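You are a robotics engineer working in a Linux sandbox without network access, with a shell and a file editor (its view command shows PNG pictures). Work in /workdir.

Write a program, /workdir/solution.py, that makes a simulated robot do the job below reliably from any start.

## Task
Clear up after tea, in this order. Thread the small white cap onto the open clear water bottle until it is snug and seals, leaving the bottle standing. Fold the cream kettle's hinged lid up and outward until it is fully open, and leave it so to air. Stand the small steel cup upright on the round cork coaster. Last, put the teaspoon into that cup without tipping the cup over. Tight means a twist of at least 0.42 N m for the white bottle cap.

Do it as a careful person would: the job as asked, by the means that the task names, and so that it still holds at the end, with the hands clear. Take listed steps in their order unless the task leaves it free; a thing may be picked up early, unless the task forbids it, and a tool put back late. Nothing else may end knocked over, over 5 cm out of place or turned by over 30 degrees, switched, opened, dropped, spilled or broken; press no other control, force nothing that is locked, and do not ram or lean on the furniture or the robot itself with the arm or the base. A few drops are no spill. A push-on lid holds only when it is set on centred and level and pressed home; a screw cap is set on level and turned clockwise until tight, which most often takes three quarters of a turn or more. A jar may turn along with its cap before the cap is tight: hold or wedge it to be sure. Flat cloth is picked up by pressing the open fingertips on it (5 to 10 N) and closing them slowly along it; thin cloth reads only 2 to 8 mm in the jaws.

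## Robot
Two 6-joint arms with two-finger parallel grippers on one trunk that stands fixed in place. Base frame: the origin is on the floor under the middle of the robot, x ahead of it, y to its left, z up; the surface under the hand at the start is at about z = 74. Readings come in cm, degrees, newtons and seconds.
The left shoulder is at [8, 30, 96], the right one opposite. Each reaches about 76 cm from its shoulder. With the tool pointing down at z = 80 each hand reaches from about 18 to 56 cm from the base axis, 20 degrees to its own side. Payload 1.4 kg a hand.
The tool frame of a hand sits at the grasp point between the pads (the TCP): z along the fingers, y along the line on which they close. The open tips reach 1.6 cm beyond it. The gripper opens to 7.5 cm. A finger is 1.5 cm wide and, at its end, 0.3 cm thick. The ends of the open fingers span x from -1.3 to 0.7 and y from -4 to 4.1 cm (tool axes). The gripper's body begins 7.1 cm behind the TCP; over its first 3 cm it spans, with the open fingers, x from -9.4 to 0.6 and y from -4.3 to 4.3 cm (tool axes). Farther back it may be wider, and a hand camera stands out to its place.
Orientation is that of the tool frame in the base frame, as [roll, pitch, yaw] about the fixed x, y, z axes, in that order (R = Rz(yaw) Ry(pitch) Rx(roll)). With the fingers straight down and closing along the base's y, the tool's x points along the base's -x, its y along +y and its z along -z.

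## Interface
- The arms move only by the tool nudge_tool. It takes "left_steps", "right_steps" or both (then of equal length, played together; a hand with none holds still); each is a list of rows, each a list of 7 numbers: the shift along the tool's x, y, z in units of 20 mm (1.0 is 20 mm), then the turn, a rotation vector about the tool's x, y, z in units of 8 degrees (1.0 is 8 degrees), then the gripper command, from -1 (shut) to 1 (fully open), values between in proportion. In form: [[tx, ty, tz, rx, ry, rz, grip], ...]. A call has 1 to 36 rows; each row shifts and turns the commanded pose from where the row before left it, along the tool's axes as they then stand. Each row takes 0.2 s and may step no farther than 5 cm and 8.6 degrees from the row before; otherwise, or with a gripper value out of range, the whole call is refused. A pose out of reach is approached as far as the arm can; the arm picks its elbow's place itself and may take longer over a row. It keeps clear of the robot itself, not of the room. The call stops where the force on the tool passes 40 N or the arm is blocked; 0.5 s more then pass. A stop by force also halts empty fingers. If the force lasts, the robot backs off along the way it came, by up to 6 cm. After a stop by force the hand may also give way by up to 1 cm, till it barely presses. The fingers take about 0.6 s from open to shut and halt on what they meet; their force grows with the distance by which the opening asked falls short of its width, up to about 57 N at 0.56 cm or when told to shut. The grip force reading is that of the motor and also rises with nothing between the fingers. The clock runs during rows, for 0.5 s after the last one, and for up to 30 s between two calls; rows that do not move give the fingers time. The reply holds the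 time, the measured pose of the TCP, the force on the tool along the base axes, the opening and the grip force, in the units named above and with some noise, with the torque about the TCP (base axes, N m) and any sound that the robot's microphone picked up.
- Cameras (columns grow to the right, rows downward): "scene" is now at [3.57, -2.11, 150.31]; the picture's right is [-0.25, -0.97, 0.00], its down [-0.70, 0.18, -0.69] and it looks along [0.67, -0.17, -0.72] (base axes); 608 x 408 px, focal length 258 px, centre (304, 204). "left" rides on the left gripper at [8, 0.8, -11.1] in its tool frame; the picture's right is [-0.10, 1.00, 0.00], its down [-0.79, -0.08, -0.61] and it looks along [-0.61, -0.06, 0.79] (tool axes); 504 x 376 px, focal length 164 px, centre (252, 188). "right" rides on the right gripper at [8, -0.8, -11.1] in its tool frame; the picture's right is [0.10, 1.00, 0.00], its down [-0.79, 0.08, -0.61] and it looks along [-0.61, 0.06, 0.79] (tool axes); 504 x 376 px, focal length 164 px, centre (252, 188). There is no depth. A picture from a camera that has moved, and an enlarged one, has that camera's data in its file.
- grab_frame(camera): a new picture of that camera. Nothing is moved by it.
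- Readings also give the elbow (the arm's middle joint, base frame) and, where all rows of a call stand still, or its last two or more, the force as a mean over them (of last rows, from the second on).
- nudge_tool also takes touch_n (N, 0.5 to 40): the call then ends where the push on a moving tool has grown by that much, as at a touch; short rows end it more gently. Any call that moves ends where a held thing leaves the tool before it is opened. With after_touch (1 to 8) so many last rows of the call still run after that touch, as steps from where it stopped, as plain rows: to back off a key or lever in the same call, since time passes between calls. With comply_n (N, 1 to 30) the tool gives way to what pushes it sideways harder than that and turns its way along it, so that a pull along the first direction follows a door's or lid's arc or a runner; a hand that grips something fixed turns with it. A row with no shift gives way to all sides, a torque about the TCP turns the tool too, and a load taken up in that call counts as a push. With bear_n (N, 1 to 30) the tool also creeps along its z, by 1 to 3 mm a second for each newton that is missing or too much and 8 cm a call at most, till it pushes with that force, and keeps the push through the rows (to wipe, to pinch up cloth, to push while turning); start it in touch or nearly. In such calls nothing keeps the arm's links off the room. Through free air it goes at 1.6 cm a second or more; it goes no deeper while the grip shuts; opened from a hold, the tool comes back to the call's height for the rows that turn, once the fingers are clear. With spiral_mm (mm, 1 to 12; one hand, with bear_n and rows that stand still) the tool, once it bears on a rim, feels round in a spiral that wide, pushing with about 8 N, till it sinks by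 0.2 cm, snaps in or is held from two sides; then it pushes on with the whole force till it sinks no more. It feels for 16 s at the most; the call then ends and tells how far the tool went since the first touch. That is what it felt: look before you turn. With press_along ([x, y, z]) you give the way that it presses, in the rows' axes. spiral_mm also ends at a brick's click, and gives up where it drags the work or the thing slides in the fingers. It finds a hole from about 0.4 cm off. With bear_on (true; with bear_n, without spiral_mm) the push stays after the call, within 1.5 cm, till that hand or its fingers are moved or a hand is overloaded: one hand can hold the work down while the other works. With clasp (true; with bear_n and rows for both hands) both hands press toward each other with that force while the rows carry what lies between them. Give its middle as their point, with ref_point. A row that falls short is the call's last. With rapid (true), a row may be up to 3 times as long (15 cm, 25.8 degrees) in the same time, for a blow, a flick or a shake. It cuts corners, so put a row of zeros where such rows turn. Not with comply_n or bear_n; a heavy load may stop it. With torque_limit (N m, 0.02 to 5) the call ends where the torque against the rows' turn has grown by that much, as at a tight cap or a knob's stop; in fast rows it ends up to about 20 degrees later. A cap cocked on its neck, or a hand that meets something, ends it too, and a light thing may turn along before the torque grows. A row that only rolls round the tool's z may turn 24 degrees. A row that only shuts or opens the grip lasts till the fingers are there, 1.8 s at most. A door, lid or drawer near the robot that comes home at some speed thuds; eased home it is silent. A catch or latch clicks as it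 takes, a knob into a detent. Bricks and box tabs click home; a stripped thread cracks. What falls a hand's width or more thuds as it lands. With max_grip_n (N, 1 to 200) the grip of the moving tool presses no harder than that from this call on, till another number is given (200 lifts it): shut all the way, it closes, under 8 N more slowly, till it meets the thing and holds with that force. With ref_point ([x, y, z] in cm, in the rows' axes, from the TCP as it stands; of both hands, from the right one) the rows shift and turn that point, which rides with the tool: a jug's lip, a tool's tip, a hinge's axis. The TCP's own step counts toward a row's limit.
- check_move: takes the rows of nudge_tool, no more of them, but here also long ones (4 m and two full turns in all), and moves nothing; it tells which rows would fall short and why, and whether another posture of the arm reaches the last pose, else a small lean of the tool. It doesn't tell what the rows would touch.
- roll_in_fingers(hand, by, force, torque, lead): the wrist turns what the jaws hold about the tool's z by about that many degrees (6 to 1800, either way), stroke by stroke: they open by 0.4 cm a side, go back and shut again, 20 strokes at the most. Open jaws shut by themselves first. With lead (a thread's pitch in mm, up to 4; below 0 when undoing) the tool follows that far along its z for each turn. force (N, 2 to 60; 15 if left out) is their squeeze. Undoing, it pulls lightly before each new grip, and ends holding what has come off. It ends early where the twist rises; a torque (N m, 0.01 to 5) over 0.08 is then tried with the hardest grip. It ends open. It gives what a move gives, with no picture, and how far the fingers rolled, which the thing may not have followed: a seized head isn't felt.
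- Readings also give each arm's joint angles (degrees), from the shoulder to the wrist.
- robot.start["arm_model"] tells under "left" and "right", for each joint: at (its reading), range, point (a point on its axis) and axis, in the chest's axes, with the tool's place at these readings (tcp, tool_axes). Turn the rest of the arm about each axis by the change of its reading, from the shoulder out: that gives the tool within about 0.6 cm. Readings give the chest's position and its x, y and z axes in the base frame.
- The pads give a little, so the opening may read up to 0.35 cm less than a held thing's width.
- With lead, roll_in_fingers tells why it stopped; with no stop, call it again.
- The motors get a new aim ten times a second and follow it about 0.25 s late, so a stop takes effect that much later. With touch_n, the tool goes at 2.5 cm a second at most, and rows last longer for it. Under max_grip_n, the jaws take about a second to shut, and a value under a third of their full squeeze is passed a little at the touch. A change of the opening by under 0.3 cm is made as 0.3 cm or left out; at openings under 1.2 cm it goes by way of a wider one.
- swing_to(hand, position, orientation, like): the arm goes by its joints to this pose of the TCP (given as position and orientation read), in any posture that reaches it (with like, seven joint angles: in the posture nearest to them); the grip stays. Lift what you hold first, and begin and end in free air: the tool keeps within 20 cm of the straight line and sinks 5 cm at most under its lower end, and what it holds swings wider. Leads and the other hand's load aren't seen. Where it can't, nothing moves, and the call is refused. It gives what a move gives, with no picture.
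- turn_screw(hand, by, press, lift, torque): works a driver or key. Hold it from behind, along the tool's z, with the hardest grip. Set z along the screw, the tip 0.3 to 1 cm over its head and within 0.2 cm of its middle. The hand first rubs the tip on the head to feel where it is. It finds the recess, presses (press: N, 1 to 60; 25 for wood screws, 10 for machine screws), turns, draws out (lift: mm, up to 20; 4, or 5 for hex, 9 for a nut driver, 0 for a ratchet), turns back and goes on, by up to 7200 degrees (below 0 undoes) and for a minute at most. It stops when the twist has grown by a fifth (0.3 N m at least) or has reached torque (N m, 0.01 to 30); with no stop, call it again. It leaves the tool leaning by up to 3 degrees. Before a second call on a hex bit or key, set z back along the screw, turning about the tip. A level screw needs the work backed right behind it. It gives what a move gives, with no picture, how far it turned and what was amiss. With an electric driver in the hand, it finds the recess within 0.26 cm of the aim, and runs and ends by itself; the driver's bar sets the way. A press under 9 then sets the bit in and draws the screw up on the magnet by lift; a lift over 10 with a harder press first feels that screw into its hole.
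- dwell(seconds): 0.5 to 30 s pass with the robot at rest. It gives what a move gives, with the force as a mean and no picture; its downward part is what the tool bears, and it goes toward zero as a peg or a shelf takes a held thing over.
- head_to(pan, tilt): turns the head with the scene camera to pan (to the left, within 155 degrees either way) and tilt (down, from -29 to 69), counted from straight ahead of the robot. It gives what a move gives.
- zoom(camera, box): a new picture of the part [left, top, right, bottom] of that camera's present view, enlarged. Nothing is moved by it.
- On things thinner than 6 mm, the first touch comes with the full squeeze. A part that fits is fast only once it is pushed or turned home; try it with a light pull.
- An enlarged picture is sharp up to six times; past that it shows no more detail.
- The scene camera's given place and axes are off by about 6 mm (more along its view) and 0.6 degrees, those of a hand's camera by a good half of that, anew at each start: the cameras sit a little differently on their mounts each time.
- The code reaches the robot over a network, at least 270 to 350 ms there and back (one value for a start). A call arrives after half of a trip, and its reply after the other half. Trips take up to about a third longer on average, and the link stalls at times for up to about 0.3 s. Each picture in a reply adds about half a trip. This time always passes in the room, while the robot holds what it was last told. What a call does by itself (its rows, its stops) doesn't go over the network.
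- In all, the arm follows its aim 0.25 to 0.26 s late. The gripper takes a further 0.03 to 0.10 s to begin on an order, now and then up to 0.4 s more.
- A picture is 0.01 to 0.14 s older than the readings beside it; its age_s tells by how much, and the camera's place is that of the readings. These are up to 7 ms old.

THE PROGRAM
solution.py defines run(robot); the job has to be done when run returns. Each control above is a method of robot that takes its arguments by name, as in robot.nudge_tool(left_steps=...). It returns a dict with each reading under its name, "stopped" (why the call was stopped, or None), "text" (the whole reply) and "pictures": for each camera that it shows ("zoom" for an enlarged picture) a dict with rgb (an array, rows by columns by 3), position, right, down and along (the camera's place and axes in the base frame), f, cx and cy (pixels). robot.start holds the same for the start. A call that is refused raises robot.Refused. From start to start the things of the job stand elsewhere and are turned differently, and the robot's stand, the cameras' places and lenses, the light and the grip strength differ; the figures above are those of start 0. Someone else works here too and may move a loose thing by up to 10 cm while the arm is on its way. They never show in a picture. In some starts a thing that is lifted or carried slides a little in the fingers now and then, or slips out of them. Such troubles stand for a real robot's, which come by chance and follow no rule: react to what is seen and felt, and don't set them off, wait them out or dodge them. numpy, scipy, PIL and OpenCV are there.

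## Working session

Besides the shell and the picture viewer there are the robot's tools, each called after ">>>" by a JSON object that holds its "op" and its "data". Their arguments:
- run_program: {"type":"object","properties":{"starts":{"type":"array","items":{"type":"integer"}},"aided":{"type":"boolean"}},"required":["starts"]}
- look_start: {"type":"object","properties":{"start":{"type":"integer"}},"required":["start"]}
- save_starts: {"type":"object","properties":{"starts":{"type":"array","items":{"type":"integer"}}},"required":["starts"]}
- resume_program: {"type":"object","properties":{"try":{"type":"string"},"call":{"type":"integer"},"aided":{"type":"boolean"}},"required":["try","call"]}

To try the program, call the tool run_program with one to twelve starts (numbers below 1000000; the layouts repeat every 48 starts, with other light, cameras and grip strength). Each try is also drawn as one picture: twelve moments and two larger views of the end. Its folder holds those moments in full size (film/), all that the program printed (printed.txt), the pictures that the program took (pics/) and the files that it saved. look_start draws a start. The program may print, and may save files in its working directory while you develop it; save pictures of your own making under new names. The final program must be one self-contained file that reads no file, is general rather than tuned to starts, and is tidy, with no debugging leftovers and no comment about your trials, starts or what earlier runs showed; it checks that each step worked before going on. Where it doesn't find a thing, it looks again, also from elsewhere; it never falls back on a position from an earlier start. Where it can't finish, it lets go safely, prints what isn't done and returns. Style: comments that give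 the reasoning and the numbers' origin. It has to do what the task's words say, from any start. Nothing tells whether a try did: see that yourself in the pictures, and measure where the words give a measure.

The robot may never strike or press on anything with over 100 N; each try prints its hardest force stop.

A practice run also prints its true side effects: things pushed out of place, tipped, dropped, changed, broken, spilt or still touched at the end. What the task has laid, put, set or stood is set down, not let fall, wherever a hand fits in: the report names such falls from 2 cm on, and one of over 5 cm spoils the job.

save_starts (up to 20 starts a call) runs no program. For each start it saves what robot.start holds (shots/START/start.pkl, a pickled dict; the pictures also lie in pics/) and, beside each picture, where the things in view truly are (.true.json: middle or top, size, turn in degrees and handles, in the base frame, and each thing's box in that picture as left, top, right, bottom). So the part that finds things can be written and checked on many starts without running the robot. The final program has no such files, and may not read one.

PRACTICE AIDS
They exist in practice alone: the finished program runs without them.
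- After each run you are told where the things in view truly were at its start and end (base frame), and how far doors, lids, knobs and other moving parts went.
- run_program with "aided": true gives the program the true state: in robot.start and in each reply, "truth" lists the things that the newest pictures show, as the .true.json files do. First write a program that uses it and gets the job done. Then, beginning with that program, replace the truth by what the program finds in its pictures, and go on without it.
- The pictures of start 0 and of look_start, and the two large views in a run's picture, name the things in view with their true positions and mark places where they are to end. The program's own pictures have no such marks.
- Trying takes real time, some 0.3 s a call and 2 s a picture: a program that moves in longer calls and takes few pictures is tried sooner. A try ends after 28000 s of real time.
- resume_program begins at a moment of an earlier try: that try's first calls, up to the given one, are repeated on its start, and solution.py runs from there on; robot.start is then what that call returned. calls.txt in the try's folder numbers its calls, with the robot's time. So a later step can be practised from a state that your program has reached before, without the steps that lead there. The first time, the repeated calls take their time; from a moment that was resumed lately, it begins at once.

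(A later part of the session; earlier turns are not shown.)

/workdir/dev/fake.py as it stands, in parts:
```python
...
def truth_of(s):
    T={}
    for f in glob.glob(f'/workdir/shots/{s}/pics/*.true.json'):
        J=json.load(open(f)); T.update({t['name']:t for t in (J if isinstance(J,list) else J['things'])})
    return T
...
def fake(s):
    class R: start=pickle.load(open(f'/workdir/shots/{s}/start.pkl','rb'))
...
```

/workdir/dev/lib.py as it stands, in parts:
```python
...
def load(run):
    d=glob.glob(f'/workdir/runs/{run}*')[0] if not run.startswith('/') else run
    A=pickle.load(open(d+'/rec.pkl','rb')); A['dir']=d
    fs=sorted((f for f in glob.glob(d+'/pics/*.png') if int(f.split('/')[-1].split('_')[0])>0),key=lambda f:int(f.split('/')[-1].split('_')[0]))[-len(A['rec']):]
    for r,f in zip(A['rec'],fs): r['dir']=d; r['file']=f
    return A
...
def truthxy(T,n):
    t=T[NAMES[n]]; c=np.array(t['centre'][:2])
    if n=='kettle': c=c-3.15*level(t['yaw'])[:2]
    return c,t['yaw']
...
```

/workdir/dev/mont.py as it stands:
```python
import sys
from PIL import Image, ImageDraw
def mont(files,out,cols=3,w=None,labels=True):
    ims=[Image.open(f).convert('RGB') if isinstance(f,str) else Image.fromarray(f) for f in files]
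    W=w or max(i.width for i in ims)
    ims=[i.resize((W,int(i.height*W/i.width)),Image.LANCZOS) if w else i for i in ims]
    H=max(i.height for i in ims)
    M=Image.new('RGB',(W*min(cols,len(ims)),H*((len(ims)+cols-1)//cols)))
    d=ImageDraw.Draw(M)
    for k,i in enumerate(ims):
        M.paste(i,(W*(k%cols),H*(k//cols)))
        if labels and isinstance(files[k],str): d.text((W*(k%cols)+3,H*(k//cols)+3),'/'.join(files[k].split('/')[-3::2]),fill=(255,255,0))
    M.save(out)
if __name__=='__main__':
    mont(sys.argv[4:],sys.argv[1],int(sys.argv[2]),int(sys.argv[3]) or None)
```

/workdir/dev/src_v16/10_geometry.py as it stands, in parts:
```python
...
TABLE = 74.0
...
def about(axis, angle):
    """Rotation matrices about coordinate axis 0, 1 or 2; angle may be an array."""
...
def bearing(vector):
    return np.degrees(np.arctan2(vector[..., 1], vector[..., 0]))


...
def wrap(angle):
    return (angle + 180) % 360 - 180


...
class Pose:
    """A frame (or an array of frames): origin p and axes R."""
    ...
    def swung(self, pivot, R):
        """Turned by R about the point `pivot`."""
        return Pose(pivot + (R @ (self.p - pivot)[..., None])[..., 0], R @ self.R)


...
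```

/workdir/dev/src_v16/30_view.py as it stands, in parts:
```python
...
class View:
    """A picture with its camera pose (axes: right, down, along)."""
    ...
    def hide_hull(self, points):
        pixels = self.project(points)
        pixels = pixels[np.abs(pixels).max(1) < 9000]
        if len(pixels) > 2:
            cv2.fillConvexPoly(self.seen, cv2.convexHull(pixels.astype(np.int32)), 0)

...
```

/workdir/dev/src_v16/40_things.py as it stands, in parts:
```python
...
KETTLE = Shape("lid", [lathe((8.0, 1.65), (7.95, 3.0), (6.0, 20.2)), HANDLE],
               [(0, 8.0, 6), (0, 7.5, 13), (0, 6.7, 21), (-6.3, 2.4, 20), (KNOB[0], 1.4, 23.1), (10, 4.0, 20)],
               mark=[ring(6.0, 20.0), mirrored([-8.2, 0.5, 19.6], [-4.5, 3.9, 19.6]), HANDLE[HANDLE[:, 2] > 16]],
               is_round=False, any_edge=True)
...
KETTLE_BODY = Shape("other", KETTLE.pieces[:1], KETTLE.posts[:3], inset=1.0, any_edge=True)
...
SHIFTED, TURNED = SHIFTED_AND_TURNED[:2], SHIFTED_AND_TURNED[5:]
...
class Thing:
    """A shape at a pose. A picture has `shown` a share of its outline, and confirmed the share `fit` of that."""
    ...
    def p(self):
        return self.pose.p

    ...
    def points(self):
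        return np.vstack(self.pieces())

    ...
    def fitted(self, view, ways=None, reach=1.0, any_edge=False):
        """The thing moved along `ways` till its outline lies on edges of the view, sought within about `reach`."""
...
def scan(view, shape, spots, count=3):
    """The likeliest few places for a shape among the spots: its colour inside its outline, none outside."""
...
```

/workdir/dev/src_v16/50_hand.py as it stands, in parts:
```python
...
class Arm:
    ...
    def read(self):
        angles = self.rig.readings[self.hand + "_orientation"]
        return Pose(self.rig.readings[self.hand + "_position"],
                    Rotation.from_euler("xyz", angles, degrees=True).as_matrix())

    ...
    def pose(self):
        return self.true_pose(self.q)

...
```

>>> {"op": "run_program", "data": {"starts": [597,581,589,600,579,582,583,598,603,605,622,616]}}

```text
start 597: the program ran to its end; ended at 531 s after 334 calls; force stops 0; side effects: none; picture: runs/081_start597/film.png
truly, at the start (base frame, cm): water bottle middle [44.6, 7.3, 82.9], turned 152.0 degrees; kettle lid middle [64.6, 8.1, 93.9], turned to -0.0 degrees (shut 0.0, open 82.0); steel cup middle [59.2, -20.6, 76.6], turned -69.0 degrees; coaster middle [50.3, -3.2, 74.3], turned -55.0 degrees; teaspoon middle [33.9, -6.5, 74.7], turned -58.0 degrees; white bottle cap middle [38.9, 19.1, 74.8], turned -135.0 degrees; wipe pack lid middle [37.5, 53.8, 79.0], turned to -0.0 degrees (shut 0.0, open 150.0); wet wipe pack middle [37.4, 53.7, 76.6], turned 157.0 degrees; steel flask middle [63.0, 52.9, 84.6], turned 105.0 degrees; kettle middle [66.6, 10.0, 83.8], turned 45.0 degrees; blue bottle cap middle [76.2, 32.2, 89.8], turned -135.0 degrees; frosted bottle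 middle [76.2, 32.2, 82.1], turned -135.0 degrees; white strainer collar middle [55.5, 64.5, 75.8], turned -135.0 degrees; crumpled wipe middle [48.7, 71.2, 74.8], its own corners [[51.7, 77.5, 74.5], [43.8, 73.5, 75.0], [44.7, 64.2, 74.9], [55.6, 76.0, 74.3]], 51% lying open
truly, at the end (base frame, cm): water bottle middle [44.9, 7.4, 82.9], turned 152.0 degrees; kettle lid middle [67.9, 11.3, 99.6], turned to 82.0 degrees (shut 0.0, open 82.0); steel cup middle [50.0, -3.4, 77.2], turned -52.0 degrees; coaster middle [50.3, -3.2, 74.3], turned -55.0 degrees; teaspoon middle [52.7, -4.5, 79.5], turned 167.0 degrees; wipe pack lid middle [37.5, 53.8, 79.0], turned to -0.0 degrees (shut 0.0, open 150.0); wet wipe pack middle [37.4, 53.7, 76.6], turned 157.0 degrees; white bottle cap middle [44.9, 7.4, 91.3], turned 155.0 degrees; steel flask middle [63.0, 52.9, 84.6], turned 105.0 degrees; white strainer collar middle [55.5, 64.5, 75.8], turned -135.0 degrees
truly, parts that move: kettle lid turns from 0 (shut) to 82 (open) degrees: -0 at the start, -0 to 82 on the way, 82 at the end; wipe pack lid turns from 0 (shut) to 150 (open) degrees: -0 at the start, -0 to -0 on the way, -0 at the end; kettle switch turns from 0 (shut) to 14 (open) degrees: -0 at the start, -0 to -0 on the way, -0 at the end
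Setback: the spoon isn't where it was.
All is done.

start 581: the program ran to its end; ended at 494 s after 306 calls; force stops 0; side effects: none; picture: runs/081_start581/film.png
truly, at the start (base frame, cm): water bottle middle [38.9, 8.8, 82.9], turned 59.0 degrees; kettle lid middle [61.6, -4.9, 93.9], turned to -0.0 degrees (shut 0.0, open 82.0); steel cup middle [44.8, -27.7, 76.6], turned 5.0 degrees; coaster middle [45.0, -6.5, 74.3], turned 6.0 degrees; teaspoon middle [28.0, -7.2, 74.7], turned 84.0 degrees; white bottle cap middle [51.3, 21.0, 74.8], turned -180.0 degrees; battery middle [55.5, -51.0, 74.5], turned 90.0 degrees; battery middle [58.0, -51.0, 74.5], turned -100.0 degrees; wipe pack lid middle [69.5, 41.5, 79.0], turned to -0.0 degrees (shut 0.0, open 150.0); kettle switch middle [66.8, -14.7, 76.2], turned to -0.0 degrees (shut 0.0, open 14.0); wet wipe pack middle [69.5, 41.5, 76.6], turned 112.0 degrees; used battery box middle [53.0, -60.5, 76.2], turned -180.0 degrees; kettle middle [64.4, -5.0, 83.8], turned 0.0 degrees; drying cloth middle [72.9, -37.2, 74.1], its own corners [[83.5, -21.3, 74.2], [57.9, -26.3, 74.5], [62.7, -52.2, 74.1], [88.2, -47.1, 74.3]], 100% lying open
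truly, at the end (base frame, cm): water bottle middle [39.1, 8.8, 82.9], turned 56.0 degrees; kettle lid middle [66.6, -4.9, 99.6], turned to 81.9 degrees (shut 0.0, open 82.0); steel cup middle [44.3, -6.3, 77.2], turned 32.0 degrees; coaster middle [45.0, -6.5, 74.3], turned 6.0 degrees; teaspoon middle [43.5, -9.1, 79.4], turned 76.0 degrees; white bottle cap middle [39.1, 8.8, 91.3], turned 151.0 degrees; battery middle [55.5, -51.0, 74.5], turned 90.0 degrees; battery middle [58.0, -51.0, 74.5], turned -100.0 degrees; used battery box middle [53.0, -60.5, 76.2], turned -180.0 degrees
truly, parts that move: kettle lid turns from 0 (shut) to 82 (open) degrees: -0 at the start, -0 to 82 on the way, 81.9 at the end; wipe pack lid turns from 0 (shut) to 150 (open) degrees: -0 at the start, -0 to -0 on the way, -0 at the end; kettle switch turns from 0 (shut) to 14 (open) degrees: -0 at the start, -0 to -0 on the way, 0 at the end
All is done.

start 589: the program ran to its end; ended at 475 s after 309 calls; force stops 0; side effects: none; picture: runs/081_start589/film.png
truly, at the start (base frame, cm): water bottle middle [48.0, 10.0, 82.9], turned -99.0 degrees; kettle lid middle [72.2, -4.9, 93.9], turned to -0.0 degrees (shut 0.0, open 82.0); steel cup middle [58.1, -13.5, 76.6], turned -105.0 degrees; coaster middle [57.0, -1.2, 74.3], turned 78.0 degrees; teaspoon middle [34.1, -7.1, 74.7], turned -164.0 degrees; white bottle cap middle [61.9, 21.0, 74.8], turned -180.0 degrees; battery middle [60.5, -51.0, 74.5], turned 90.0 degrees; used battery box middle [58.0, -60.5, 76.2], turned -180.0 degrees; wipe pack lid middle [74.5, 41.5, 79.0], turned to -0.0 degrees (shut 0.0, open 150.0); wet wipe pack middle [74.5, 41.5, 76.6], turned 112.0 degrees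; drying cloth middle [77.9, -37.2, 74.1], its own corners [[88.5, -21.3, 74.2], [62.9, -26.3, 74.5], [67.7, -52.2, 74.1], [93.2, -47.1, 74.3]], 100% lying open; kettle middle [75.0, -5.0, 83.8], turned 0.0 degrees
truly, at the end (base frame, cm): water bottle middle [48.3, 10.2, 82.9], turned -103.0 degrees; kettle lid middle [77.0, -4.8, 99.6], turned to 81.8 degrees (shut 0.0, open 82.0); steel cup middle [57.0, -1.1, 77.2], turned -106.0 degrees; coaster middle [57.0, -1.2, 74.3], turned 78.0 degrees; teaspoon middle [58.5, 1.5, 79.5], turned -119.0 degrees; white bottle cap middle [48.3, 10.2, 91.3], turned 102.0 degrees; battery middle [60.5, -51.0, 74.5], turned 90.0 degrees; used battery box middle [58.0, -60.5, 76.2], turned -180.0 degrees; battery middle [63.0, -51.0, 74.5], turned -100.0 degrees
truly, parts that move: kettle lid turns from 0 (shut) to 82 (open) degrees: -0 at the start, -0 to 82 on the way, 81.8 at the end; wipe pack lid turns from 0 (shut) to 150 (open) degrees: -0 at the start, -0 to -0 on the way, -0 at the end; kettle switch turns from 0 (shut) to 14 (open) degrees: -0 at the start, -0 to -0 on the way, 0 at the end
All is done.

start 600: the program ran to its end; ended at 498 s after 308 calls; force stops 0; side effects: none; picture: runs/081_start600/film.png
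truly, at the start (base frame, cm): water bottle middle [47.6, 11.0, 82.9], turned 82.0 degrees; kettle lid middle [71.0, -4.9, 93.9], turned to -0.0 degrees (shut 0.0, open 82.0); steel cup middle [50.1, -30.9, 76.6], turned 149.0 degrees; coaster middle [51.9, -0.1, 74.3], turned 85.0 degrees; teaspoon middle [35.9, -3.6, 74.7], turned 33.0 degrees; white bottle cap middle [60.7, 21.0, 74.8], turned -180.0 degrees; battery middle [60.5, -51.0, 74.5], turned 90.0 degrees; battery middle [63.0, -51.0, 74.5], turned -100.0 degrees; used battery box middle [58.0, -60.5, 76.2], turned -180.0 degrees; wipe pack lid middle [74.5, 41.5, 79.0], turned to -0.0 degrees (shut 0.0, open 150.0); wet wipe pack middle [74.5, 41.5, 76.6], turned 112.0 degrees; drying cloth middle [77.9, -37.2, 74.1], its own corners [[88.5, -21.3, 74.2], [62.9, -26.3, 74.5], [67.7, -52.2, 74.1], [93.2, -47.1, 74.3]], 100% lying open; kettle switch middle [76.2, -14.7, 76.2], turned to -0.0 degrees (shut 0.0, open 14.0); kettle middle [73.8, -5.0, 83.8], turned 0.0 degrees
truly, at the end (base frame, cm): water bottle middle [47.9, 11.3, 82.9], turned 79.0 degrees; kettle lid middle [76.1, -5.0, 99.6], turned to 81.8 degrees (shut 0.0, open 82.0); steel cup middle [51.2, 0.1, 77.2], turned 154.0 degrees; coaster middle [51.9, -0.1, 74.3], turned 85.0 degrees; teaspoon middle [54.1, 0.3, 79.4], turned -176.0 degrees; white bottle cap middle [47.9, 11.3, 91.3], turned 110.0 degrees; battery middle [60.5, -51.0, 74.5], turned 90.0 degrees; used battery box middle [58.0, -60.5, 76.2], turned -180.0 degrees
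truly, parts that move: kettle lid turns from 0 (shut) to 82 (open) degrees: -0 at the start, -0 to 82 on the way, 81.8 at the end; wipe pack lid turns from 0 (shut) to 150 (open) degrees: -0 at the start, -0 to -0 on the way, -0 at the end; kettle switch turns from 0 (shut) to 14 (open) degrees: -0 at the start, -0 to -0 on the way, 0 at the end
All is done.

start 579: the program ran to its end; ended at 465 s after 299 calls; force stops 0; side effects: none; picture: runs/081_start579/film.png
truly, at the start (base frame, cm): water bottle middle [41.3, 8.6, 82.9], turned 54.0 degrees; kettle lid middle [64.5, 8.1, 93.9], turned to -0.0 degrees (shut 0.0, open 82.0); steel cup middle [55.5, -23.4, 76.6], turned 111.0 degrees; coaster middle [51.3, -4.7, 74.3], turned 46.0 degrees; teaspoon middle [42.8, -16.1, 74.7], turned 101.0 degrees; white bottle cap middle [38.8, 19.2, 74.8], turned -135.0 degrees; wipe pack lid middle [37.5, 53.8, 79.0], turned to -0.0 degrees (shut 0.0, open 150.0); wet wipe pack middle [37.4, 53.7, 76.6], turned 157.0 degrees; steel flask middle [63.0, 52.9, 84.6], turned 105.0 degrees; kettle middle [66.5, 10.1, 83.8], turned 45.0 degrees; blue bottle cap middle [76.1, 32.2, 89.8], turned -135.0 degrees; frosted bottle middle [76.1, 32.2, 82.1], turned -135.0 degrees; white strainer collar middle [55.5, 64.5, 75.8], turned -135.0 degrees; crumpled wipe middle [48.7, 71.2, 74.8], its own corners [[51.7, 77.5, 74.5], [43.8, 73.5, 75.0], [44.7, 64.2, 74.9], [55.6, 76.0, 74.3]], 51% lying open; kettle switch middle [75.0, 4.9, 76.2], turned to -0.0 degrees (shut 0.0, open 14.0)
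truly, at the end (base frame, cm): water bottle middle [41.4, 8.8, 82.9], turned 53.0 degrees; kettle lid middle [67.9, 11.5, 99.6], turned to 82.0 degrees (shut 0.0, open 82.0); steel cup middle [51.3, -4.7, 77.2], turned 111.0 degrees; coaster middle [51.3, -4.7, 74.3], turned 46.0 degrees; teaspoon middle [53.8, -6.1, 79.4], turned 149.0 degrees; wipe pack lid middle [37.5, 53.8, 79.0], turned to -0.0 degrees (shut 0.0, open 150.0); wet wipe pack middle [37.4, 53.7, 76.6], turned 157.0 degrees; white bottle cap middle [41.4, 8.8, 91.3], turned 45.0 degrees; steel flask middle [63.0, 52.9, 84.6], turned 105.0 degrees
truly, parts that move: kettle lid turns from 0 (shut) to 82 (open) degrees: -0 at the start, -0 to 82 on the way, 82 at the end; wipe pack lid turns from 0 (shut) to 150 (open) degrees: -0 at the start, -0 to -0 on the way, -0 at the end; kettle switch turns from 0 (shut) to 14 (open) degrees: -0 at the start, -0 to -0 on the way, 0 at the end
All is done.

start 582: the program ran to its end; ended at 582 s after 377 calls; force stops 0; side effects: none; picture: runs/081_start582/film.png
truly, at the start (base frame, cm): water bottle middle [50.4, 15.0, 82.9], turned 48.0 degrees; kettle lid middle [72.0, -4.9, 93.9], turned to -0.0 degrees (shut 0.0, open 82.0); steel cup middle [46.6, -22.5, 76.6], turned -147.0 degrees; coaster middle [52.2, -4.0, 74.3], turned -121.0 degrees; teaspoon middle [33.8, -10.0, 74.7], turned 67.0 degrees; white bottle cap middle [61.7, 21.0, 74.8], turned -180.0 degrees; battery middle [65.5, -51.0, 74.5], turned 90.0 degrees; used battery box middle [63.0, -60.5, 76.2], turned -180.0 degrees; kettle switch middle [77.2, -14.7, 76.2], turned to -0.0 degrees (shut 0.0, open 14.0); wipe pack lid middle [79.5, 41.5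, 79.0], turned to -0.0 degrees (shut 0.0, open 150.0); wet wipe pack middle [79.5, 41.5, 76.6], turned 112.0 degrees; kettle middle [74.8, -5.0, 83.8], turned 0.0 degrees
truly, at the end (base frame, cm): water bottle middle [50.7, 15.1, 82.9], turned 42.0 degrees; kettle lid middle [77.1, -5.0, 99.6], turned to 81.8 degrees (shut 0.0, open 82.0); steel cup middle [52.0, -4.1, 77.2], turned -147.0 degrees; coaster middle [52.2, -4.0, 74.3], turned -121.0 degrees; teaspoon middle [54.1, -6.2, 79.4], turned 140.0 degrees; white bottle cap middle [50.7, 15.1, 91.3], turned 115.0 degrees
truly, parts that move: kettle lid turns from 0 (shut) to 82 (open) degrees: -0 at the start, -0 to 82 on the way, 81.8 at the end; kettle switch turns from 0 (shut) to 14 (open) degrees: -0 at the start, -0 to -0 on the way, 0 at the end; wipe pack lid turns from 0 (shut) to 150 (open) degrees: -0 at the start, -0 to -0 on the way, -0 at the end
Setback: the cup isn't where it was.
Setback: the spoon slipped out of the fingers.
All is done.

start 583: the program ran to its end; ended at 427 s after 393 calls; force stops 0; side effects: none; picture: runs/081_start583/film.png
truly, at the start (base frame, cm): water bottle middle [47.9, 19.0, 82.9], turned 147.0 degrees; kettle lid middle [69.5, -4.9, 93.9], turned to -0.0 degrees (shut 0.0, open 82.0); steel cup middle [57.3, -26.0, 76.6], turned 154.0 degrees; coaster middle [54.8, -2.4, 74.3], turned 3.0 degrees; teaspoon middle [30.5, -10.5, 74.7], turned -151.0 degrees; white bottle cap middle [59.2, 21.0, 74.8], turned -180.0 degrees; battery middle [60.5, -51.0, 74.5], turned 90.0 degrees; battery middle [63.0, -51.0, 74.5], turned -100.0 degrees; used battery box middle [58.0, -60.5, 76.2], turned -180.0 degrees; wipe pack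 lid middle [74.5, 41.5, 79.0], turned to -0.0 degrees (shut 0.0, open 150.0); wet wipe pack middle [74.5, 41.5, 76.6], turned 112.0 degrees; kettle switch middle [74.7, -14.7, 76.2], turned to -0.0 degrees (shut 0.0, open 14.0); kettle middle [72.3, -5.0, 83.8], turned 0.0 degrees; drying cloth middle [77.9, -37.2, 74.1], its own corners [[88.5, -21.3, 74.2], [62.9, -26.3, 74.5], [67.7, -52.2, 74.1], [93.2, -47.1, 74.3]], 100% lying open
truly, at the end (base frame, cm): water bottle middle [48.3, 18.8, 82.9], turned 140.0 degrees; kettle lid middle [69.5, -4.9, 93.9], turned to -0.0 degrees (shut 0.0, open 82.0); steel cup middle [57.3, -26.0, 76.6], turned 154.0 degrees; coaster middle [58.6, 4.4, 74.3], turned 3.0 degrees; teaspoon middle [30.5, -10.5, 74.7], turned -151.0 degrees; white bottle cap middle [48.3, 18.8, 91.3], turned 118.0 degrees; battery middle [60.5, -51.0, 74.5], turned 90.0 degrees; used battery box middle [58.0, -60.5, 76.2], turned -180.0 degrees; battery middle [63.0, -51.0, 74.5], turned -100.0 degrees
truly, parts that move: kettle lid turns from 0 (shut) to 82 (open) degrees: -0 at the start, -0 to -0 on the way, -0 at the end; wipe pack lid turns from 0 (shut) to 150 (open) degrees: -0 at the start, -0 to -0 on the way, -0 at the end; kettle switch turns from 0 (shut) to 14 (open) degrees: -0 at the start, -0 to -0 on the way, -0 at the end
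Setback: there is no safe way to take the knob.
Setback: there is no safe way to take the knob.
Setback: there is no safe way to take the knob.
Setback: there is no safe way to take the knob.
Setback: there is no safe way to take the knob.
Setback: there is no safe way to take the knob.
Setback: there is no safe way to take the knob.
Setback: there is no safe way to take the knob.
Setback: there is no safe way to take the knob.
Setback: there is no safe way to take the knob.
Setback: there is no safe way to take the knob.
Setback: there is no safe way to take the knob.
Setback: there is no safe way to take the knob.
Setback: there is no safe way to take the knob.
Not done: open the kettle's lid; stand the cup on the coaster; put the spoon into the cup.

start 598: the program ran to its end; ended at 481 s after 301 calls; force stops 0; side effects: none; picture: runs/081_start598/film.png
truly, at the start (base frame, cm): water bottle middle [53.5, 8.8, 82.9], turned 129.0 degrees; kettle lid middle [66.3, -4.9, 93.9], turned to -0.0 degrees (shut 0.0, open 82.0); steel cup middle [48.5, -34.2, 76.6], turned 141.0 degrees; coaster middle [49.1, -10.1, 74.3], turned 28.0 degrees; teaspoon middle [36.4, -4.3, 74.7], turned -86.0 degrees; white bottle cap middle [56.0, 21.0, 74.8], turned -180.0 degrees; battery middle [60.5, -51.0, 74.5], turned 90.0 degrees; battery middle [63.0, -51.0, 74.5], turned -100.0 degrees; kettle switch middle [71.5, -14.7, 76.2], turned to -0.0 degrees (shut 0.0, open 14.0); used battery box middle [58.0, -60.5, 76.2], turned -180.0 degrees; wipe pack lid middle [74.5, 41.5, 79.0], turned to -0.0 degrees (shut 0.0, open 150.0); kettle middle [69.1, -5.0, 83.8], turned 0.0 degrees; wet wipe pack middle [74.5, 41.5, 76.6], turned 112.0 degrees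; drying cloth middle [77.9, -37.2, 74.1], its own corners [[88.5, -21.3, 74.2], [62.9, -26.3, 74.5], [67.7, -52.2, 74.1], [93.2, -47.1, 74.3]], 100% lying open
truly, at the end (base frame, cm): water bottle middle [53.7, 9.0, 82.9], turned 129.0 degrees; kettle lid middle [71.2, -4.9, 99.6], turned to 81.9 degrees (shut 0.0, open 82.0); steel cup middle [48.6, -10.4, 77.2], turned 144.0 degrees; coaster middle [49.1, -10.1, 74.3], turned 28.0 degrees; teaspoon middle [49.5, -7.7, 79.4], turned -108.0 degrees; white bottle cap middle [53.7, 9.0, 91.3], turned 126.0 degrees; battery middle [60.5, -51.0, 74.5], turned 90.0 degrees; used battery box middle [58.0, -60.5, 76.2], turned -180.0 degrees; battery middle [63.0, -51.0, 74.5], turned -100.0 degrees
truly, parts that move: kettle lid turns from 0 (shut) to 82 (open) degrees: -0 at the start, -0 to 82 on the way, 81.9 at the end; kettle switch turns from 0 (shut) to 14 (open) degrees: -0 at the start, -0 to -0 on the way, 0 at the end; wipe pack lid turns from 0 (shut) to 150 (open) degrees: -0 at the start, -0 to -0 on the way, -0 at the end
All is done.

start 603: the program ran to its end; ended at 632 s after 467 calls; force stops 0; side effects: none; picture: runs/081_start603/film.png
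truly, at the start (base frame, cm): water bottle middle [46.3, 15.3, 82.9], turned 125.0 degrees; kettle lid middle [65.0, -9.9, 93.9], turned to -0.0 degrees (shut 0.0, open 82.0); steel cup middle [49.9, -34.0, 76.6], turned -61.0 degrees; coaster middle [46.1, -14.0, 74.3], turned -179.0 degrees; teaspoon middle [30.4, 2.1, 74.7], turned 96.0 degrees; white bottle cap middle [54.7, 16.0, 74.8], turned -180.0 degrees; kettle switch middle [70.2, -19.7, 76.2], turned to -0.0 degrees (shut 0.0, open 14.0); kettle middle [67.8, -10.0, 83.8], turned 0.0 degrees; battery middle [60.5, -56.0, 74.5], turned 90.0 degrees; wipe pack lid middle [74.5, 36.5, 79.0], turned to -0.0 degrees (shut 0.0, open 150.0); battery middle [63.0, -56.0, 74.5], turned -100.0 degrees; wet wipe pack middle [74.5, 36.5, 76.6], turned 112.0 degrees; used battery box middle [58.0, -65.5, 76.2], turned -180.0 degrees; drying cloth middle [77.9, -42.2, 74.1], its own corners [[88.5, -26.3, 74.2], [62.9, -31.3, 74.5], [67.7, -57.2, 74.1], [93.2, -52.1, 74.3]], 100% lying open
truly, at the end (base frame, cm): water bottle middle [46.7, 15.4, 82.9], turned 129.0 degrees; kettle lid middle [70.0, -10.0, 99.6], turned to 81.8 degrees (shut 0.0, open 82.0); steel cup middle [45.7, -14.5, 77.2], turned -62.0 degrees; coaster middle [46.1, -14.0, 74.3], turned -179.0 degrees; teaspoon middle [49.6, -6.6, 74.7], turned 142.0 degrees; white bottle cap middle [46.7, 15.4, 91.3], turned 91.0 degrees; battery middle [60.5, -56.0, 74.5], turned 90.0 degrees
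truly, parts that move: kettle lid turns from 0 (shut) to 82 (open) degrees: -0 at the start, -0 to 82 on the way, 81.8 at the end; kettle switch turns from 0 (shut) to 14 (open) degrees: -0 at the start, -0 to -0 on the way, 0 at the end; wipe pack lid turns from 0 (shut) to 150 (open) degrees: -0 at the start, -0 to -0 on the way, -0 at the end
Setback: the spoon slipped out of the fingers.
Setback: there is no safe way to take the spoon to the cup.
Setback: there is no safe way to take the spoon to the cup.
Setback: there is no safe way to take the spoon to the cup.
Setback: there is no safe way to take the spoon to the cup.
Setback: there is no safe way to take the spoon to the cup.
Setback: there is no safe way to take the spoon to the cup.
Setback: there is no safe way to take the spoon to the cup.
Setback: there is no safe way to take the spoon to the cup.
Setback: there is no safe way to take the spoon to the cup.
Setback: there is no safe way to take the spoon to the cup.
Setback: there is no safe way to take the spoon to the cup.
Not done: put the spoon into the cup.

start 605: the program ran to its end; ended at 528 s after 327 calls; force stops 0; side effects: none; picture: runs/081_start605/film.png
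truly, at the start (base frame, cm): water bottle middle [35.1, 20.3, 82.9], turned 90.0 degrees; kettle lid middle [61.3, 0.4, 93.9], turned to -0.0 degrees (shut 0.0, open 82.0); steel cup middle [56.9, -20.9, 76.6], turned 85.0 degrees; coaster middle [46.5, 3.5, 74.3], turned 97.0 degrees; teaspoon middle [31.7, 11.6, 74.7], turned -7.0 degrees; white bottle cap middle [51.0, 26.3, 74.8], turned -180.0 degrees; battery middle [60.5, -51.0, 74.5], turned 90.0 degrees; battery middle [63.0, -51.0, 74.5], turned -100.0 degrees; kettle switch middle [66.5, -9.4, 76.2], turned to -0.0 degrees (shut 0.0, open 14.0); used battery box middle [58.0, -60.5, 76.2], turned -180.0 degrees; wipe pack lid middle [74.5, 41.5, 79.0], turned to -0.0 degrees (shut 0.0, open 150.0); wet wipe pack middle [74.5, 41.5, 76.6], turned 112.0 degrees; kettle middle [64.1, 0.3, 83.8], turned 0.0 degrees; drying cloth middle [77.9, -37.2, 74.1], its own corners [[88.5, -21.3, 74.2], [62.9, -26.3, 74.5], [67.7, -52.2, 74.1], [93.2, -47.1, 74.3]], 100% lying open
truly, at the end (base frame, cm): water bottle middle [35.4, 20.3, 82.9], turned 89.0 degrees; kettle lid middle [66.2, 0.0, 99.6], turned to 81.8 degrees (shut 0.0, open 82.0); steel cup middle [46.3, 3.1, 77.2], turned 114.0 degrees; coaster middle [46.5, 3.5, 74.3], turned 96.0 degrees; teaspoon middle [46.8, 6.0, 79.4], turned -101.0 degrees; white bottle cap middle [35.4, 20.3, 91.3], turned 173.0 degrees; battery middle [60.5, -51.0, 74.5], turned 90.0 degrees; used battery box middle [58.0, -60.5, 76.2], turned -180.0 degrees; battery middle [63.0, -51.0, 74.5], turned -100.0 degrees
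truly, parts that move: kettle lid turns from 0 (shut) to 82 (open) degrees: -0 at the start, -0 to 82 on the way, 81.8 at the end; kettle switch turns from 0 (shut) to 14 (open) degrees: -0 at the start, -0 to -0 on the way, 0 at the end; wipe pack lid turns from 0 (shut) to 150 (open) degrees: -0 at the start, -0 to -0 on the way, -0 at the end
Setback: the spoon isn't where it was.
All is done.

start 622: the program ran to its end; ended at 476 s after 309 calls; force stops 0; side effects: none; picture: runs/081_start622/film.png
truly, at the start (base frame, cm): water bottle middle [46.0, 18.7, 82.9], turned -62.0 degrees; kettle lid middle [71.3, -5.6, 93.9], turned to -0.0 degrees (shut 0.0, open 82.0); steel cup middle [42.1, -22.9, 76.6], turned 73.0 degrees; coaster middle [53.1, -5.2, 74.3], turned 70.0 degrees; teaspoon middle [43.0, -8.1, 74.7], turned -92.0 degrees; white bottle cap middle [61.0, 20.3, 74.8], turned -180.0 degrees; kettle switch middle [76.5, -15.4, 76.2], turned to -0.0 degrees (shut 0.0, open 14.0); kettle middle [74.1, -5.7, 83.8], turned 0.0 degrees
truly, at the end (base frame, cm): water bottle middle [46.3, 18.8, 82.9], turned -58.0 degrees; kettle lid middle [76.4, -5.5, 99.6], turned to 81.9 degrees (shut 0.0, open 82.0); steel cup middle [52.7, -5.0, 77.2], turned 79.0 degrees; coaster middle [53.1, -5.2, 74.3], turned 70.0 degrees; teaspoon middle [53.4, -2.1, 79.4], turned -106.0 degrees; white bottle cap middle [46.3, 18.8, 91.3], turned 114.0 degrees
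truly, parts that move: kettle lid turns from 0 (shut) to 82 (open) degrees: -0 at the start, -0 to 82 on the way, 81.9 at the end; kettle switch turns from 0 (shut) to 14 (open) degrees: -0 at the start, -0 to -0 on the way, 0 at the end; wipe pack lid turns from 0 (shut) to 150 (open) degrees: -0 at the start, -0 to -0 on the way, -0 at the end
All is done.

start 616: the program ran to its end; ended at 481 s after 309 calls; force stops 0; side effects: none; picture: runs/081_start616/film.png
truly, at the start (base frame, cm): water bottle middle [37.3, 11.7, 82.9], turned 165.0 degrees; kettle lid middle [61.7, -9.9, 93.9], turned to -0.0 degrees (shut 0.0, open 82.0); steel cup middle [53.6, -36.6, 76.6], turned -75.0 degrees; coaster middle [44.1, -6.8, 74.3], turned -121.0 degrees; teaspoon middle [34.4, -10.0, 74.7], turned -90.0 degrees; white bottle cap middle [51.4, 16.0, 74.8], turned -180.0 degrees; kettle switch middle [66.9, -19.7, 76.2], turned to -0.0 degrees (shut 0.0, open 14.0); kettle middle [64.5, -10.0, 83.8], turned 0.0 degrees; battery middle [65.5, -56.0, 74.5], turned 90.0 degrees; wipe pack lid middle [79.5, 36.5, 79.0], turned to -0.0 degrees (shut 0.0, open 150.0); wet wipe pack middle [79.5, 36.5, 76.6], turned 112.0 degrees; used battery box middle [63.0, -65.5, 76.2], turned -180.0 degrees
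truly, at the end (base frame, cm): water bottle middle [37.5, 11.7, 82.9], turned 166.0 degrees; kettle lid middle [66.6, -9.9, 99.6], turned to 81.9 degrees (shut 0.0, open 82.0); steel cup middle [43.2, -6.9, 77.2], turned -60.0 degrees; coaster middle [44.1, -6.8, 74.3], turned -121.0 degrees; teaspoon middle [44.2, -4.1, 79.4], turned -105.0 degrees; white bottle cap middle [37.5, 11.7, 91.3], turned 139.0 degrees
truly, parts that move: kettle lid turns from 0 (shut) to 82 (open) degrees: -0 at the start, -0 to 82 on the way, 81.9 at the end; kettle switch turns from 0 (shut) to 14 (open) degrees: -0 at the start, -0 to -0 on the way, 0 at the end; wipe pack lid turns from 0 (shut) to 150 (open) degrees: -0 at the start, -0 to -0 on the way, -0 at the end
All is done.
```

```bash
cd /workdir; ls runs/081_start583/pics/*zoom.png | wc -l; Z=$(ls runs/081_start583/pics/*zoom.png); python3 dev/mont.py /tmp/m.png 4 380 $(echo "$Z" | sed -n '3,6p;17,18p') $(echo "$Z" | tail -9 | sed -n '2,3p;7,9p') runs/081_start603/film/11*.png
```

```text
220
```

View /tmp/m.png

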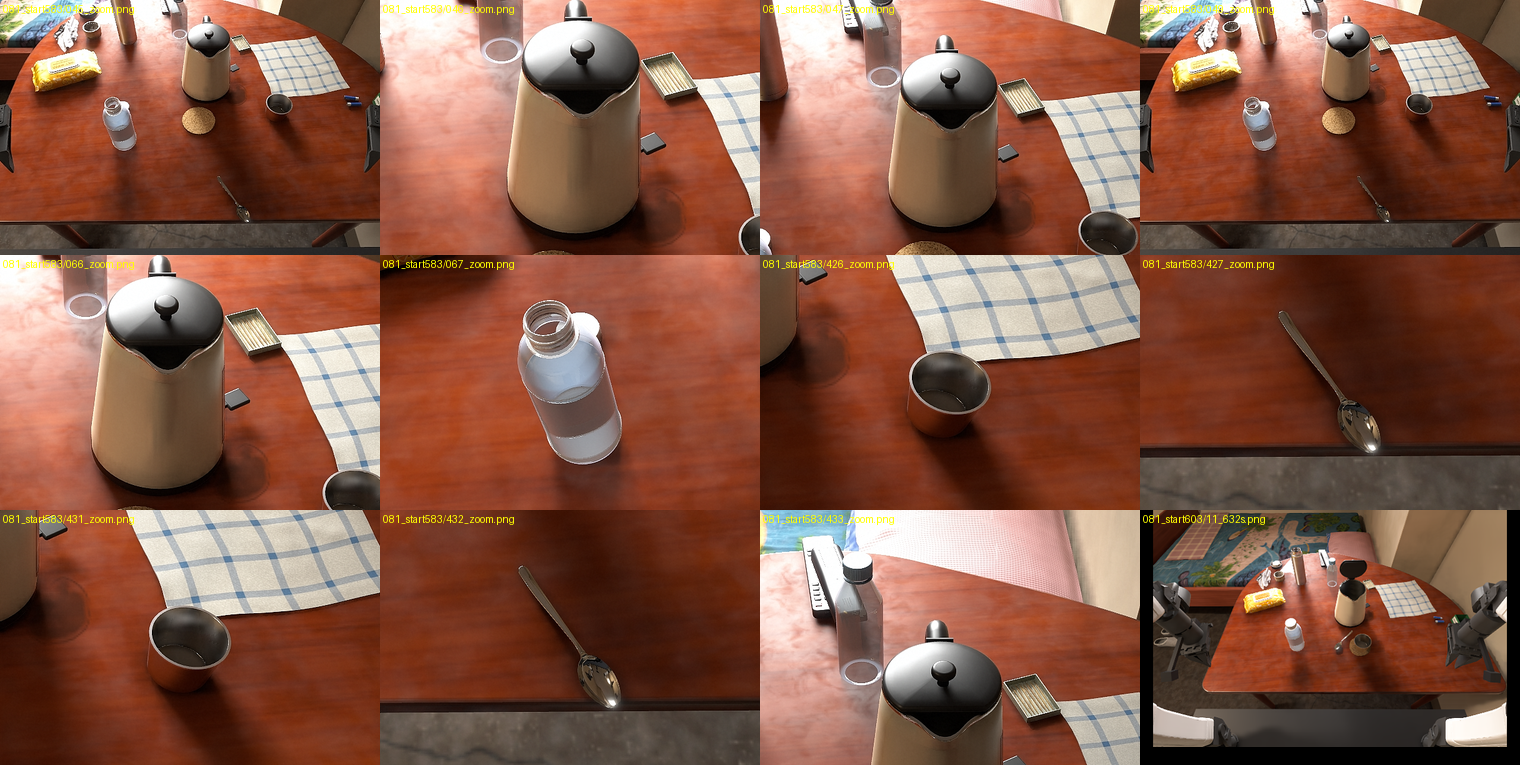

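```bash
cd /workdir && cat dev/fake.py dev/base.py | head -60; ls runs/081_start583/pics/*zoom.png | sed -n '3,6p'; cat runs/081_start583/pics/047_zoom.json; ls -d runs/*/pics | wc -l; ls runs/080_start501/pics | wc -l;  ls runs/060*/pics 2>/dev/null | wc -l
```

```text
"""a rig without a robot, with the things where they truly are"""
exec(open('/workdir/dev/lib.py').read())
def truth_of(s):
    T={}
    for f in glob.glob(f'/workdir/shots/{s}/pics/*.true.json'):
        J=json.load(open(f)); T.update({t['name']:t for t in (J if isinstance(J,list) else J['things'])})
    return T
def put(rig,hand,pose,gap=7.5):
    rig.readings[hand+'_position']=pose.p; rig.readings[hand+'_orientation']=Rotation.from_matrix(pose.R).as_euler('xyz',degrees=True); rig.readings[hand+'_finger_gap']=gap
def fake(s):
    class R: start=pickle.load(open(f'/workdir/shots/{s}/start.pkl','rb'))
    rig=Rig(R); T=truth_of(s)
    for n in SHAPES:
        if NAMES[n] in T:
            c,y=truthxy(T,n); rig.things[n]=Thing(KETTLE if n=="kettle" else SHAPES[n],Pose([*c,TABLE],about(2,y)),1,1)
    for h in SIDE: put(rig,h,Pose([27,38*SIDE[h],97],aim(15*SIDE[h])))
    rig.whole['scene']=View(R.start['pictures']['scene'])
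    return rig
import numpy as np, cv2, pickle, time
from scipy.spatial.transform import Rotation as Rot
from scipy.optimize import least_squares
def rv(v): return Rot.from_rotvec(np.asarray(v,float)).as_matrix()
def logR(R): return Rot.from_matrix(R).as_rotvec()
def rpy(a): return Rot.from_euler('xyz',a,degrees=True).as_matrix()
def proj(P,X):
    d=np.asarray(X,float)-P['position']; z=d@P['along']
    return np.stack([P['cx']+P['f']*(d@P['right'])/z,P['cy']+P['f']*(d@P['down'])/z],-1)
def tool(yaw,lean=0,roll=0):
    """fingers down, camera behind; lean tips fingers forward along heading yaw"""
    return rv([0,0,np.radians(yaw)])@rv([0,-np.radians(lean),0])@np.diag([-1.,1,-1])@rv([0,0,np.radians(roll)])
J=[0,1,3,4,5,6]
class Kin:
    def __init__(s,m,chest=(0,0,96.)):
        s.at=np.array(m['at'])[J]; s.rng=np.array(m['range'])[J]
        s.pt=np.array(m['point'])[J]+chest; a=np.array(m['axis'])[J]; s.ax=a/np.linalg.norm(a,axis=1)[:,None]
        s.p0=np.array(m['tcp'])+chest; s.R0=Rot.from_matrix(np.array(m['tool_axes']).T).as_matrix()
    def chain(s,q):
        R=np.eye(3); t=np.zeros(3); pts=[];axs=[]
        for i in range(6):
            pts.append(R@s.pt[i]+t); axs.append(R@s.ax[i])
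            Ri=cv2.Rodrigues(s.ax[i]*np.radians(q[i]-s.at[i]))[0]
            t=t+R@(s.pt[i]-Ri@s.pt[i]); R=R@Ri
        return R@s.p0+t,R@s.R0,np.array(pts),np.array(axs)
    def fk(s,q): return s.chain(q)[:2]
    def ik(s,p,R,q0,margin=0):
        q=np.array(q0,float)
        for _ in range(60):
            pp,RR,pts,axs=s.chain(q)
            e=np.r_[p-pp,20*cv2.Rodrigues(R@RR.T)[0].ravel()]
            if np.abs(e).max()<0.01: break
            Jm=np.vstack([np.cross(axs,pp-pts).T,20*axs.T])
            d=np.degrees(np.linalg.solve(Jm.T@Jm+0.3*np.eye(6),Jm.T@e))
            d*=min(1,25/np.abs(d).max())
            q=np.clip(q+d,s.rng[:,0]+margin,s.rng[:,1]-margin)
        return q,np.linalg.norm(e)
def rows_to(p0,R0,p1,R1,grip,step=2.5,turn=6):
    w=logR(R0.T@R1); n=int(max(1,np.ceil(max(np.linalg.norm(p1-p0)/step,np.degrees(np.linalg.norm(w))/turn))))
    out=[]
    for k in range(n):
        Rk=R0@rv(w*k/n)
runs/081_start583/pics/045_zoom.png
runs/081_start583/pics/046_zoom.png
runs/081_start583/pics/047_zoom.png
runs/081_start583/pics/049_zoom.png
{"position": [2.94, -0.02, 149.08], "right": [-0.0017, -1.0, 0.0], "down": [-0.8192, 0.0014, -0.5736], "along": [0.5736, -0.001, -0.8192], "f": 1086.9, "cx": 236.4, "cy": 428.6, "age_s": 0.03}19
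192
0
```

```bash
cd /workdir && cat dev/lib.py; cat > dev/k1.py <<'EOF'
"""kettle turn on the whole_kettle pictures of runs"""
exec(open('/workdir/dev/fake.py').read())
def pic(f):
    J=json.load(open(f[:-4]+'.json')); J['rgb']=cv2.imread(f)[...,::-1]; return View(J)
def cases():
    for d in sorted(glob.glob('/workdir/runs/*/pics')):
        Z=sorted(glob.glob(d+'/*zoom.png'))
        if len(Z)<6: continue
        s=int(d.split('start')[1].split('/')[0]); c,y=truthxy(truth_of(s%48),'kettle')
        body=Thing(KETTLE_BODY,Pose([*c,TABLE],np.eye(3))).fitted(pic(Z[3]),reach=1.5)
        body=body.fitted(pic(Z[3]))
        yield d.split('/')[-2],pic(Z[4]),body,y
if __name__=='__main__':
  for n,view,body,y in cases():
    rough=scan(view,KETTLE,body.p[None])
    view.hide_hull(body.points())
    turns=np.arange(-30,31,6)
    fits=[Thing(KETTLE,rough[0].pose.swung(body.p,about(2,t))).fitted(view,TURNED) for t in turns]
    best=fits[np.argmax([h.fit for h in fits]-0.005*np.abs(turns))]
    print(n,round(body.fit,2),'rough',round(wrap(bearing(rough[0].pose.R[:,0])-y)),round(rough[0].fit,2),'best',round(wrap(bearing(best.pose.R[:,0])-y)),' '.join(f'{wrap(bearing(h.pose.R[:,0])-y):.0f}:{h.fit:.1f}' for h in fits))
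EOF
OMP_NUM_THREADS=1 python3 dev/k1.py
```

```text
"""loads the source parts into one namespace for offline tests"""
import glob,pickle,sys,time,json
import numpy as np
np.set_printoptions(suppress=True,linewidth=170,precision=2)
exec(compile(''.join(open(_f).read() for _f in sorted(glob.glob('/workdir/dev/src/[0-8]*.py'))),'src','exec'))
def log(*a): pass
def tr(*a): return ""
sys.path.insert(0,'/workdir/dev')
from mont import mont
def readpose(r,h): return Pose(r[h+'_position'],Rotation.from_euler('xyz',r[h+'_orientation'],degrees=True).as_matrix())
from PIL import Image
def load(run):
    d=glob.glob(f'/workdir/runs/{run}*')[0] if not run.startswith('/') else run
    A=pickle.load(open(d+'/rec.pkl','rb')); A['dir']=d
    fs=sorted((f for f in glob.glob(d+'/pics/*.png') if int(f.split('/')[-1].split('_')[0])>0),key=lambda f:int(f.split('/')[-1].split('_')[0]))[-len(A['rec']):]
    for r,f in zip(A['rec'],fs): r['dir']=d; r['file']=f
    return A
def viewof(r):
    f=r['file']; R=r['given'][1]
    v=View(dict(rgb=np.array(Image.open(f).convert('RGB')),f=r['f'],cx=r['centre'][0],cy=r['centre'][1],position=r['given'][0],right=R[:,0],down=R[:,1],along=R[:,2]))
    v.pose=Pose(*r['pose']); v.wood_tint=r['wood']; v.seen=cv2.imdecode(r['seen'],0).astype(np.float32); return v
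def draw(view,things,scale=1,reach=0.25,any_edge=True):
    im=cv2.resize(view.rgb,None,fx=scale,fy=scale,interpolation=cv2.INTER_CUBIC).copy()
    for t in things:
        p,n,o,_=t.edges(view,reach,any_edge)
        for a in view.project(p): cv2.circle(im,tuple(int(v) for v in a*scale),1,(0,255,0),-1)
        for a in view.project((p+n*o[:,None])[o<9]): cv2.circle(im,tuple(int(v) for v in a*scale),1,(0,120,255),-1)
    return im
NAMES={'kettle':'kettle','bottle':'water bottle','coaster':'coaster','cup':'steel cup','spoon':'teaspoon','cap':'white bottle cap'}
def truthxy(T,n):
    t=T[NAMES[n]]; c=np.array(t['centre'][:2])
    if n=='kettle': c=c-3.15*level(t['yaw'])[:2]
    return c,t['yaw']
RUNS=['009_start3']+[f'010_start{k}' for k in (49,55,58,60,63,69,76,83)]
080_start501 0.56 rough -31 0.2 best 0 -60:0.0 -51:0.1 -49:0.1 -49:0.1 -35:0.2 -32:0.2 -24:0.0 -19:0.1 -15:0.1 0:0.7 0:0.7
080_start528 0.93 rough 3 0.63 best 0 -27:0.0 -19:0.0 -19:0.0 -8:0.2 0:0.9 0:0.8 0:0.8 12:0.2 26:0.2 26:0.2 26:0.2
080_start548 0.95 rough -3 0.41 best 0 -30:0.2 -30:0.2 -19:0.0 -13:0.2 -8:0.2 0:0.8 0:0.8 10:0.2 16:0.1 26:0.1 26:0.1
080_start559 1.0 rough 1 0.76 best -1 -24:0.0 -22:0.0 -14:0.1 -8:0.2 -1:1.0 -1:1.0 -1:1.0 11:0.2 21:0.3 21:0.3 23:0.2
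080_start569 0.6 rough 3 0.54 best -1 -27:0.0 -21:0.0 -14:0.1 -8:0.2 -1:0.4 -1:0.5 11:0.2 14:0.1 21:0.3 21:0.2 25:0.1
080_start573 0.72 rough 4 0.55 best 1 -26:0.0 -18:0.0 -18:0.0 -11:0.1 1:0.5 1:0.5 13:0.2 13:0.2 27:0.2 27:0.3 27:0.3
081_start579 0.93 rough -2 0.44 best 0 -31:0.2 -31:0.3 -22:0.2 -12:0.3 -0:0.9 -0:0.9 -0:0.9 10:0.2 16:0.2 23:0.2 26:0.2
081_start581 0.48 rough 1 0.66 best -2 -31:0.1 -31:0.1 -16:0.1 -9:0.2 -2:0.4 -2:0.4 5:0.3 11:0.2 19:0.3 19:0.3 23:0.2
081_start582 0.78 rough 3 0.55 best -1 -27:0.0 -19:0.0 -13:0.2 -8:0.3 -1:0.6 -1:0.6 6:0.2 15:0.0 21:0.0 27:0.0 25:0.1
081_start583 0.59 rough -161 0.19 best -163 170:0.2 175:0.1 178:0.2 -172:0.5 -168:0.5 -163:0.5 -154:0.3 -154:0.3 -147:0.2 -136:0.1 -127:0.1
081_start589 0.84 rough 2 0.85 best -1 -28:0.0 -22:0.0 -15:0.2 -14:0.1 -1:0.6 -1:0.6 -1:0.7 11:0.2 21:0.3 21:0.3 25:0.2
081_start597 0.47 rough -1 0.33 best -2 -36:0.2 -26:0.0 -22:0.1 -14:0.1 -2:0.6 -2:0.6 -2:0.6 8:0.2 15:0.2 15:0.2 34:0.1
081_start598 0.55 rough 1 0.59 best -1 -30:0.1 -23:0.0 -15:0.1 -15:0.1 -1:0.4 -1:0.4 6:0.3 12:0.2 21:0.3 21:0.3 21:0.3
081_start600 0.6 rough -4 0.43 best -3 -32:0.1 -28:0.0 -15:0.1 -15:0.1 -9:0.2 -3:0.4 -3:0.4 11:0.1 20:0.1 20:0.1 20:0.1
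081_start603 0.93 rough 3 0.49 best 0 -28:0.1 -20:0.1 -13:0.2 -13:0.2 -0:0.4 -0:0.5 -0:0.4 16:0.1 25:0.2 25:0.2 26:0.2
081_start605 0.63 rough 0 0.42 best 0 -30:0.0 -24:0.0 -14:0.1 -8:0.2 -0:0.5 -0:0.5 -0:0.5 15:0.1 15:0.1 15:0.1 39:0.1
081_start616 0.98 rough 2 0.53 best 0 -28:0.1 -27:0.2 -13:0.1 -13:0.1 0:1.0 0:1.0 12:0.2 12:0.2 26:0.2 26:0.2 26:0.2
081_start622 0.92 rough 13 0.27 best -1 -9:0.2 -8:0.2 -1:0.8 -1:0.8 11:0.3 11:0.2 22:0.2 22:0.2 25:0.2 45:0.0 45:0.0
```

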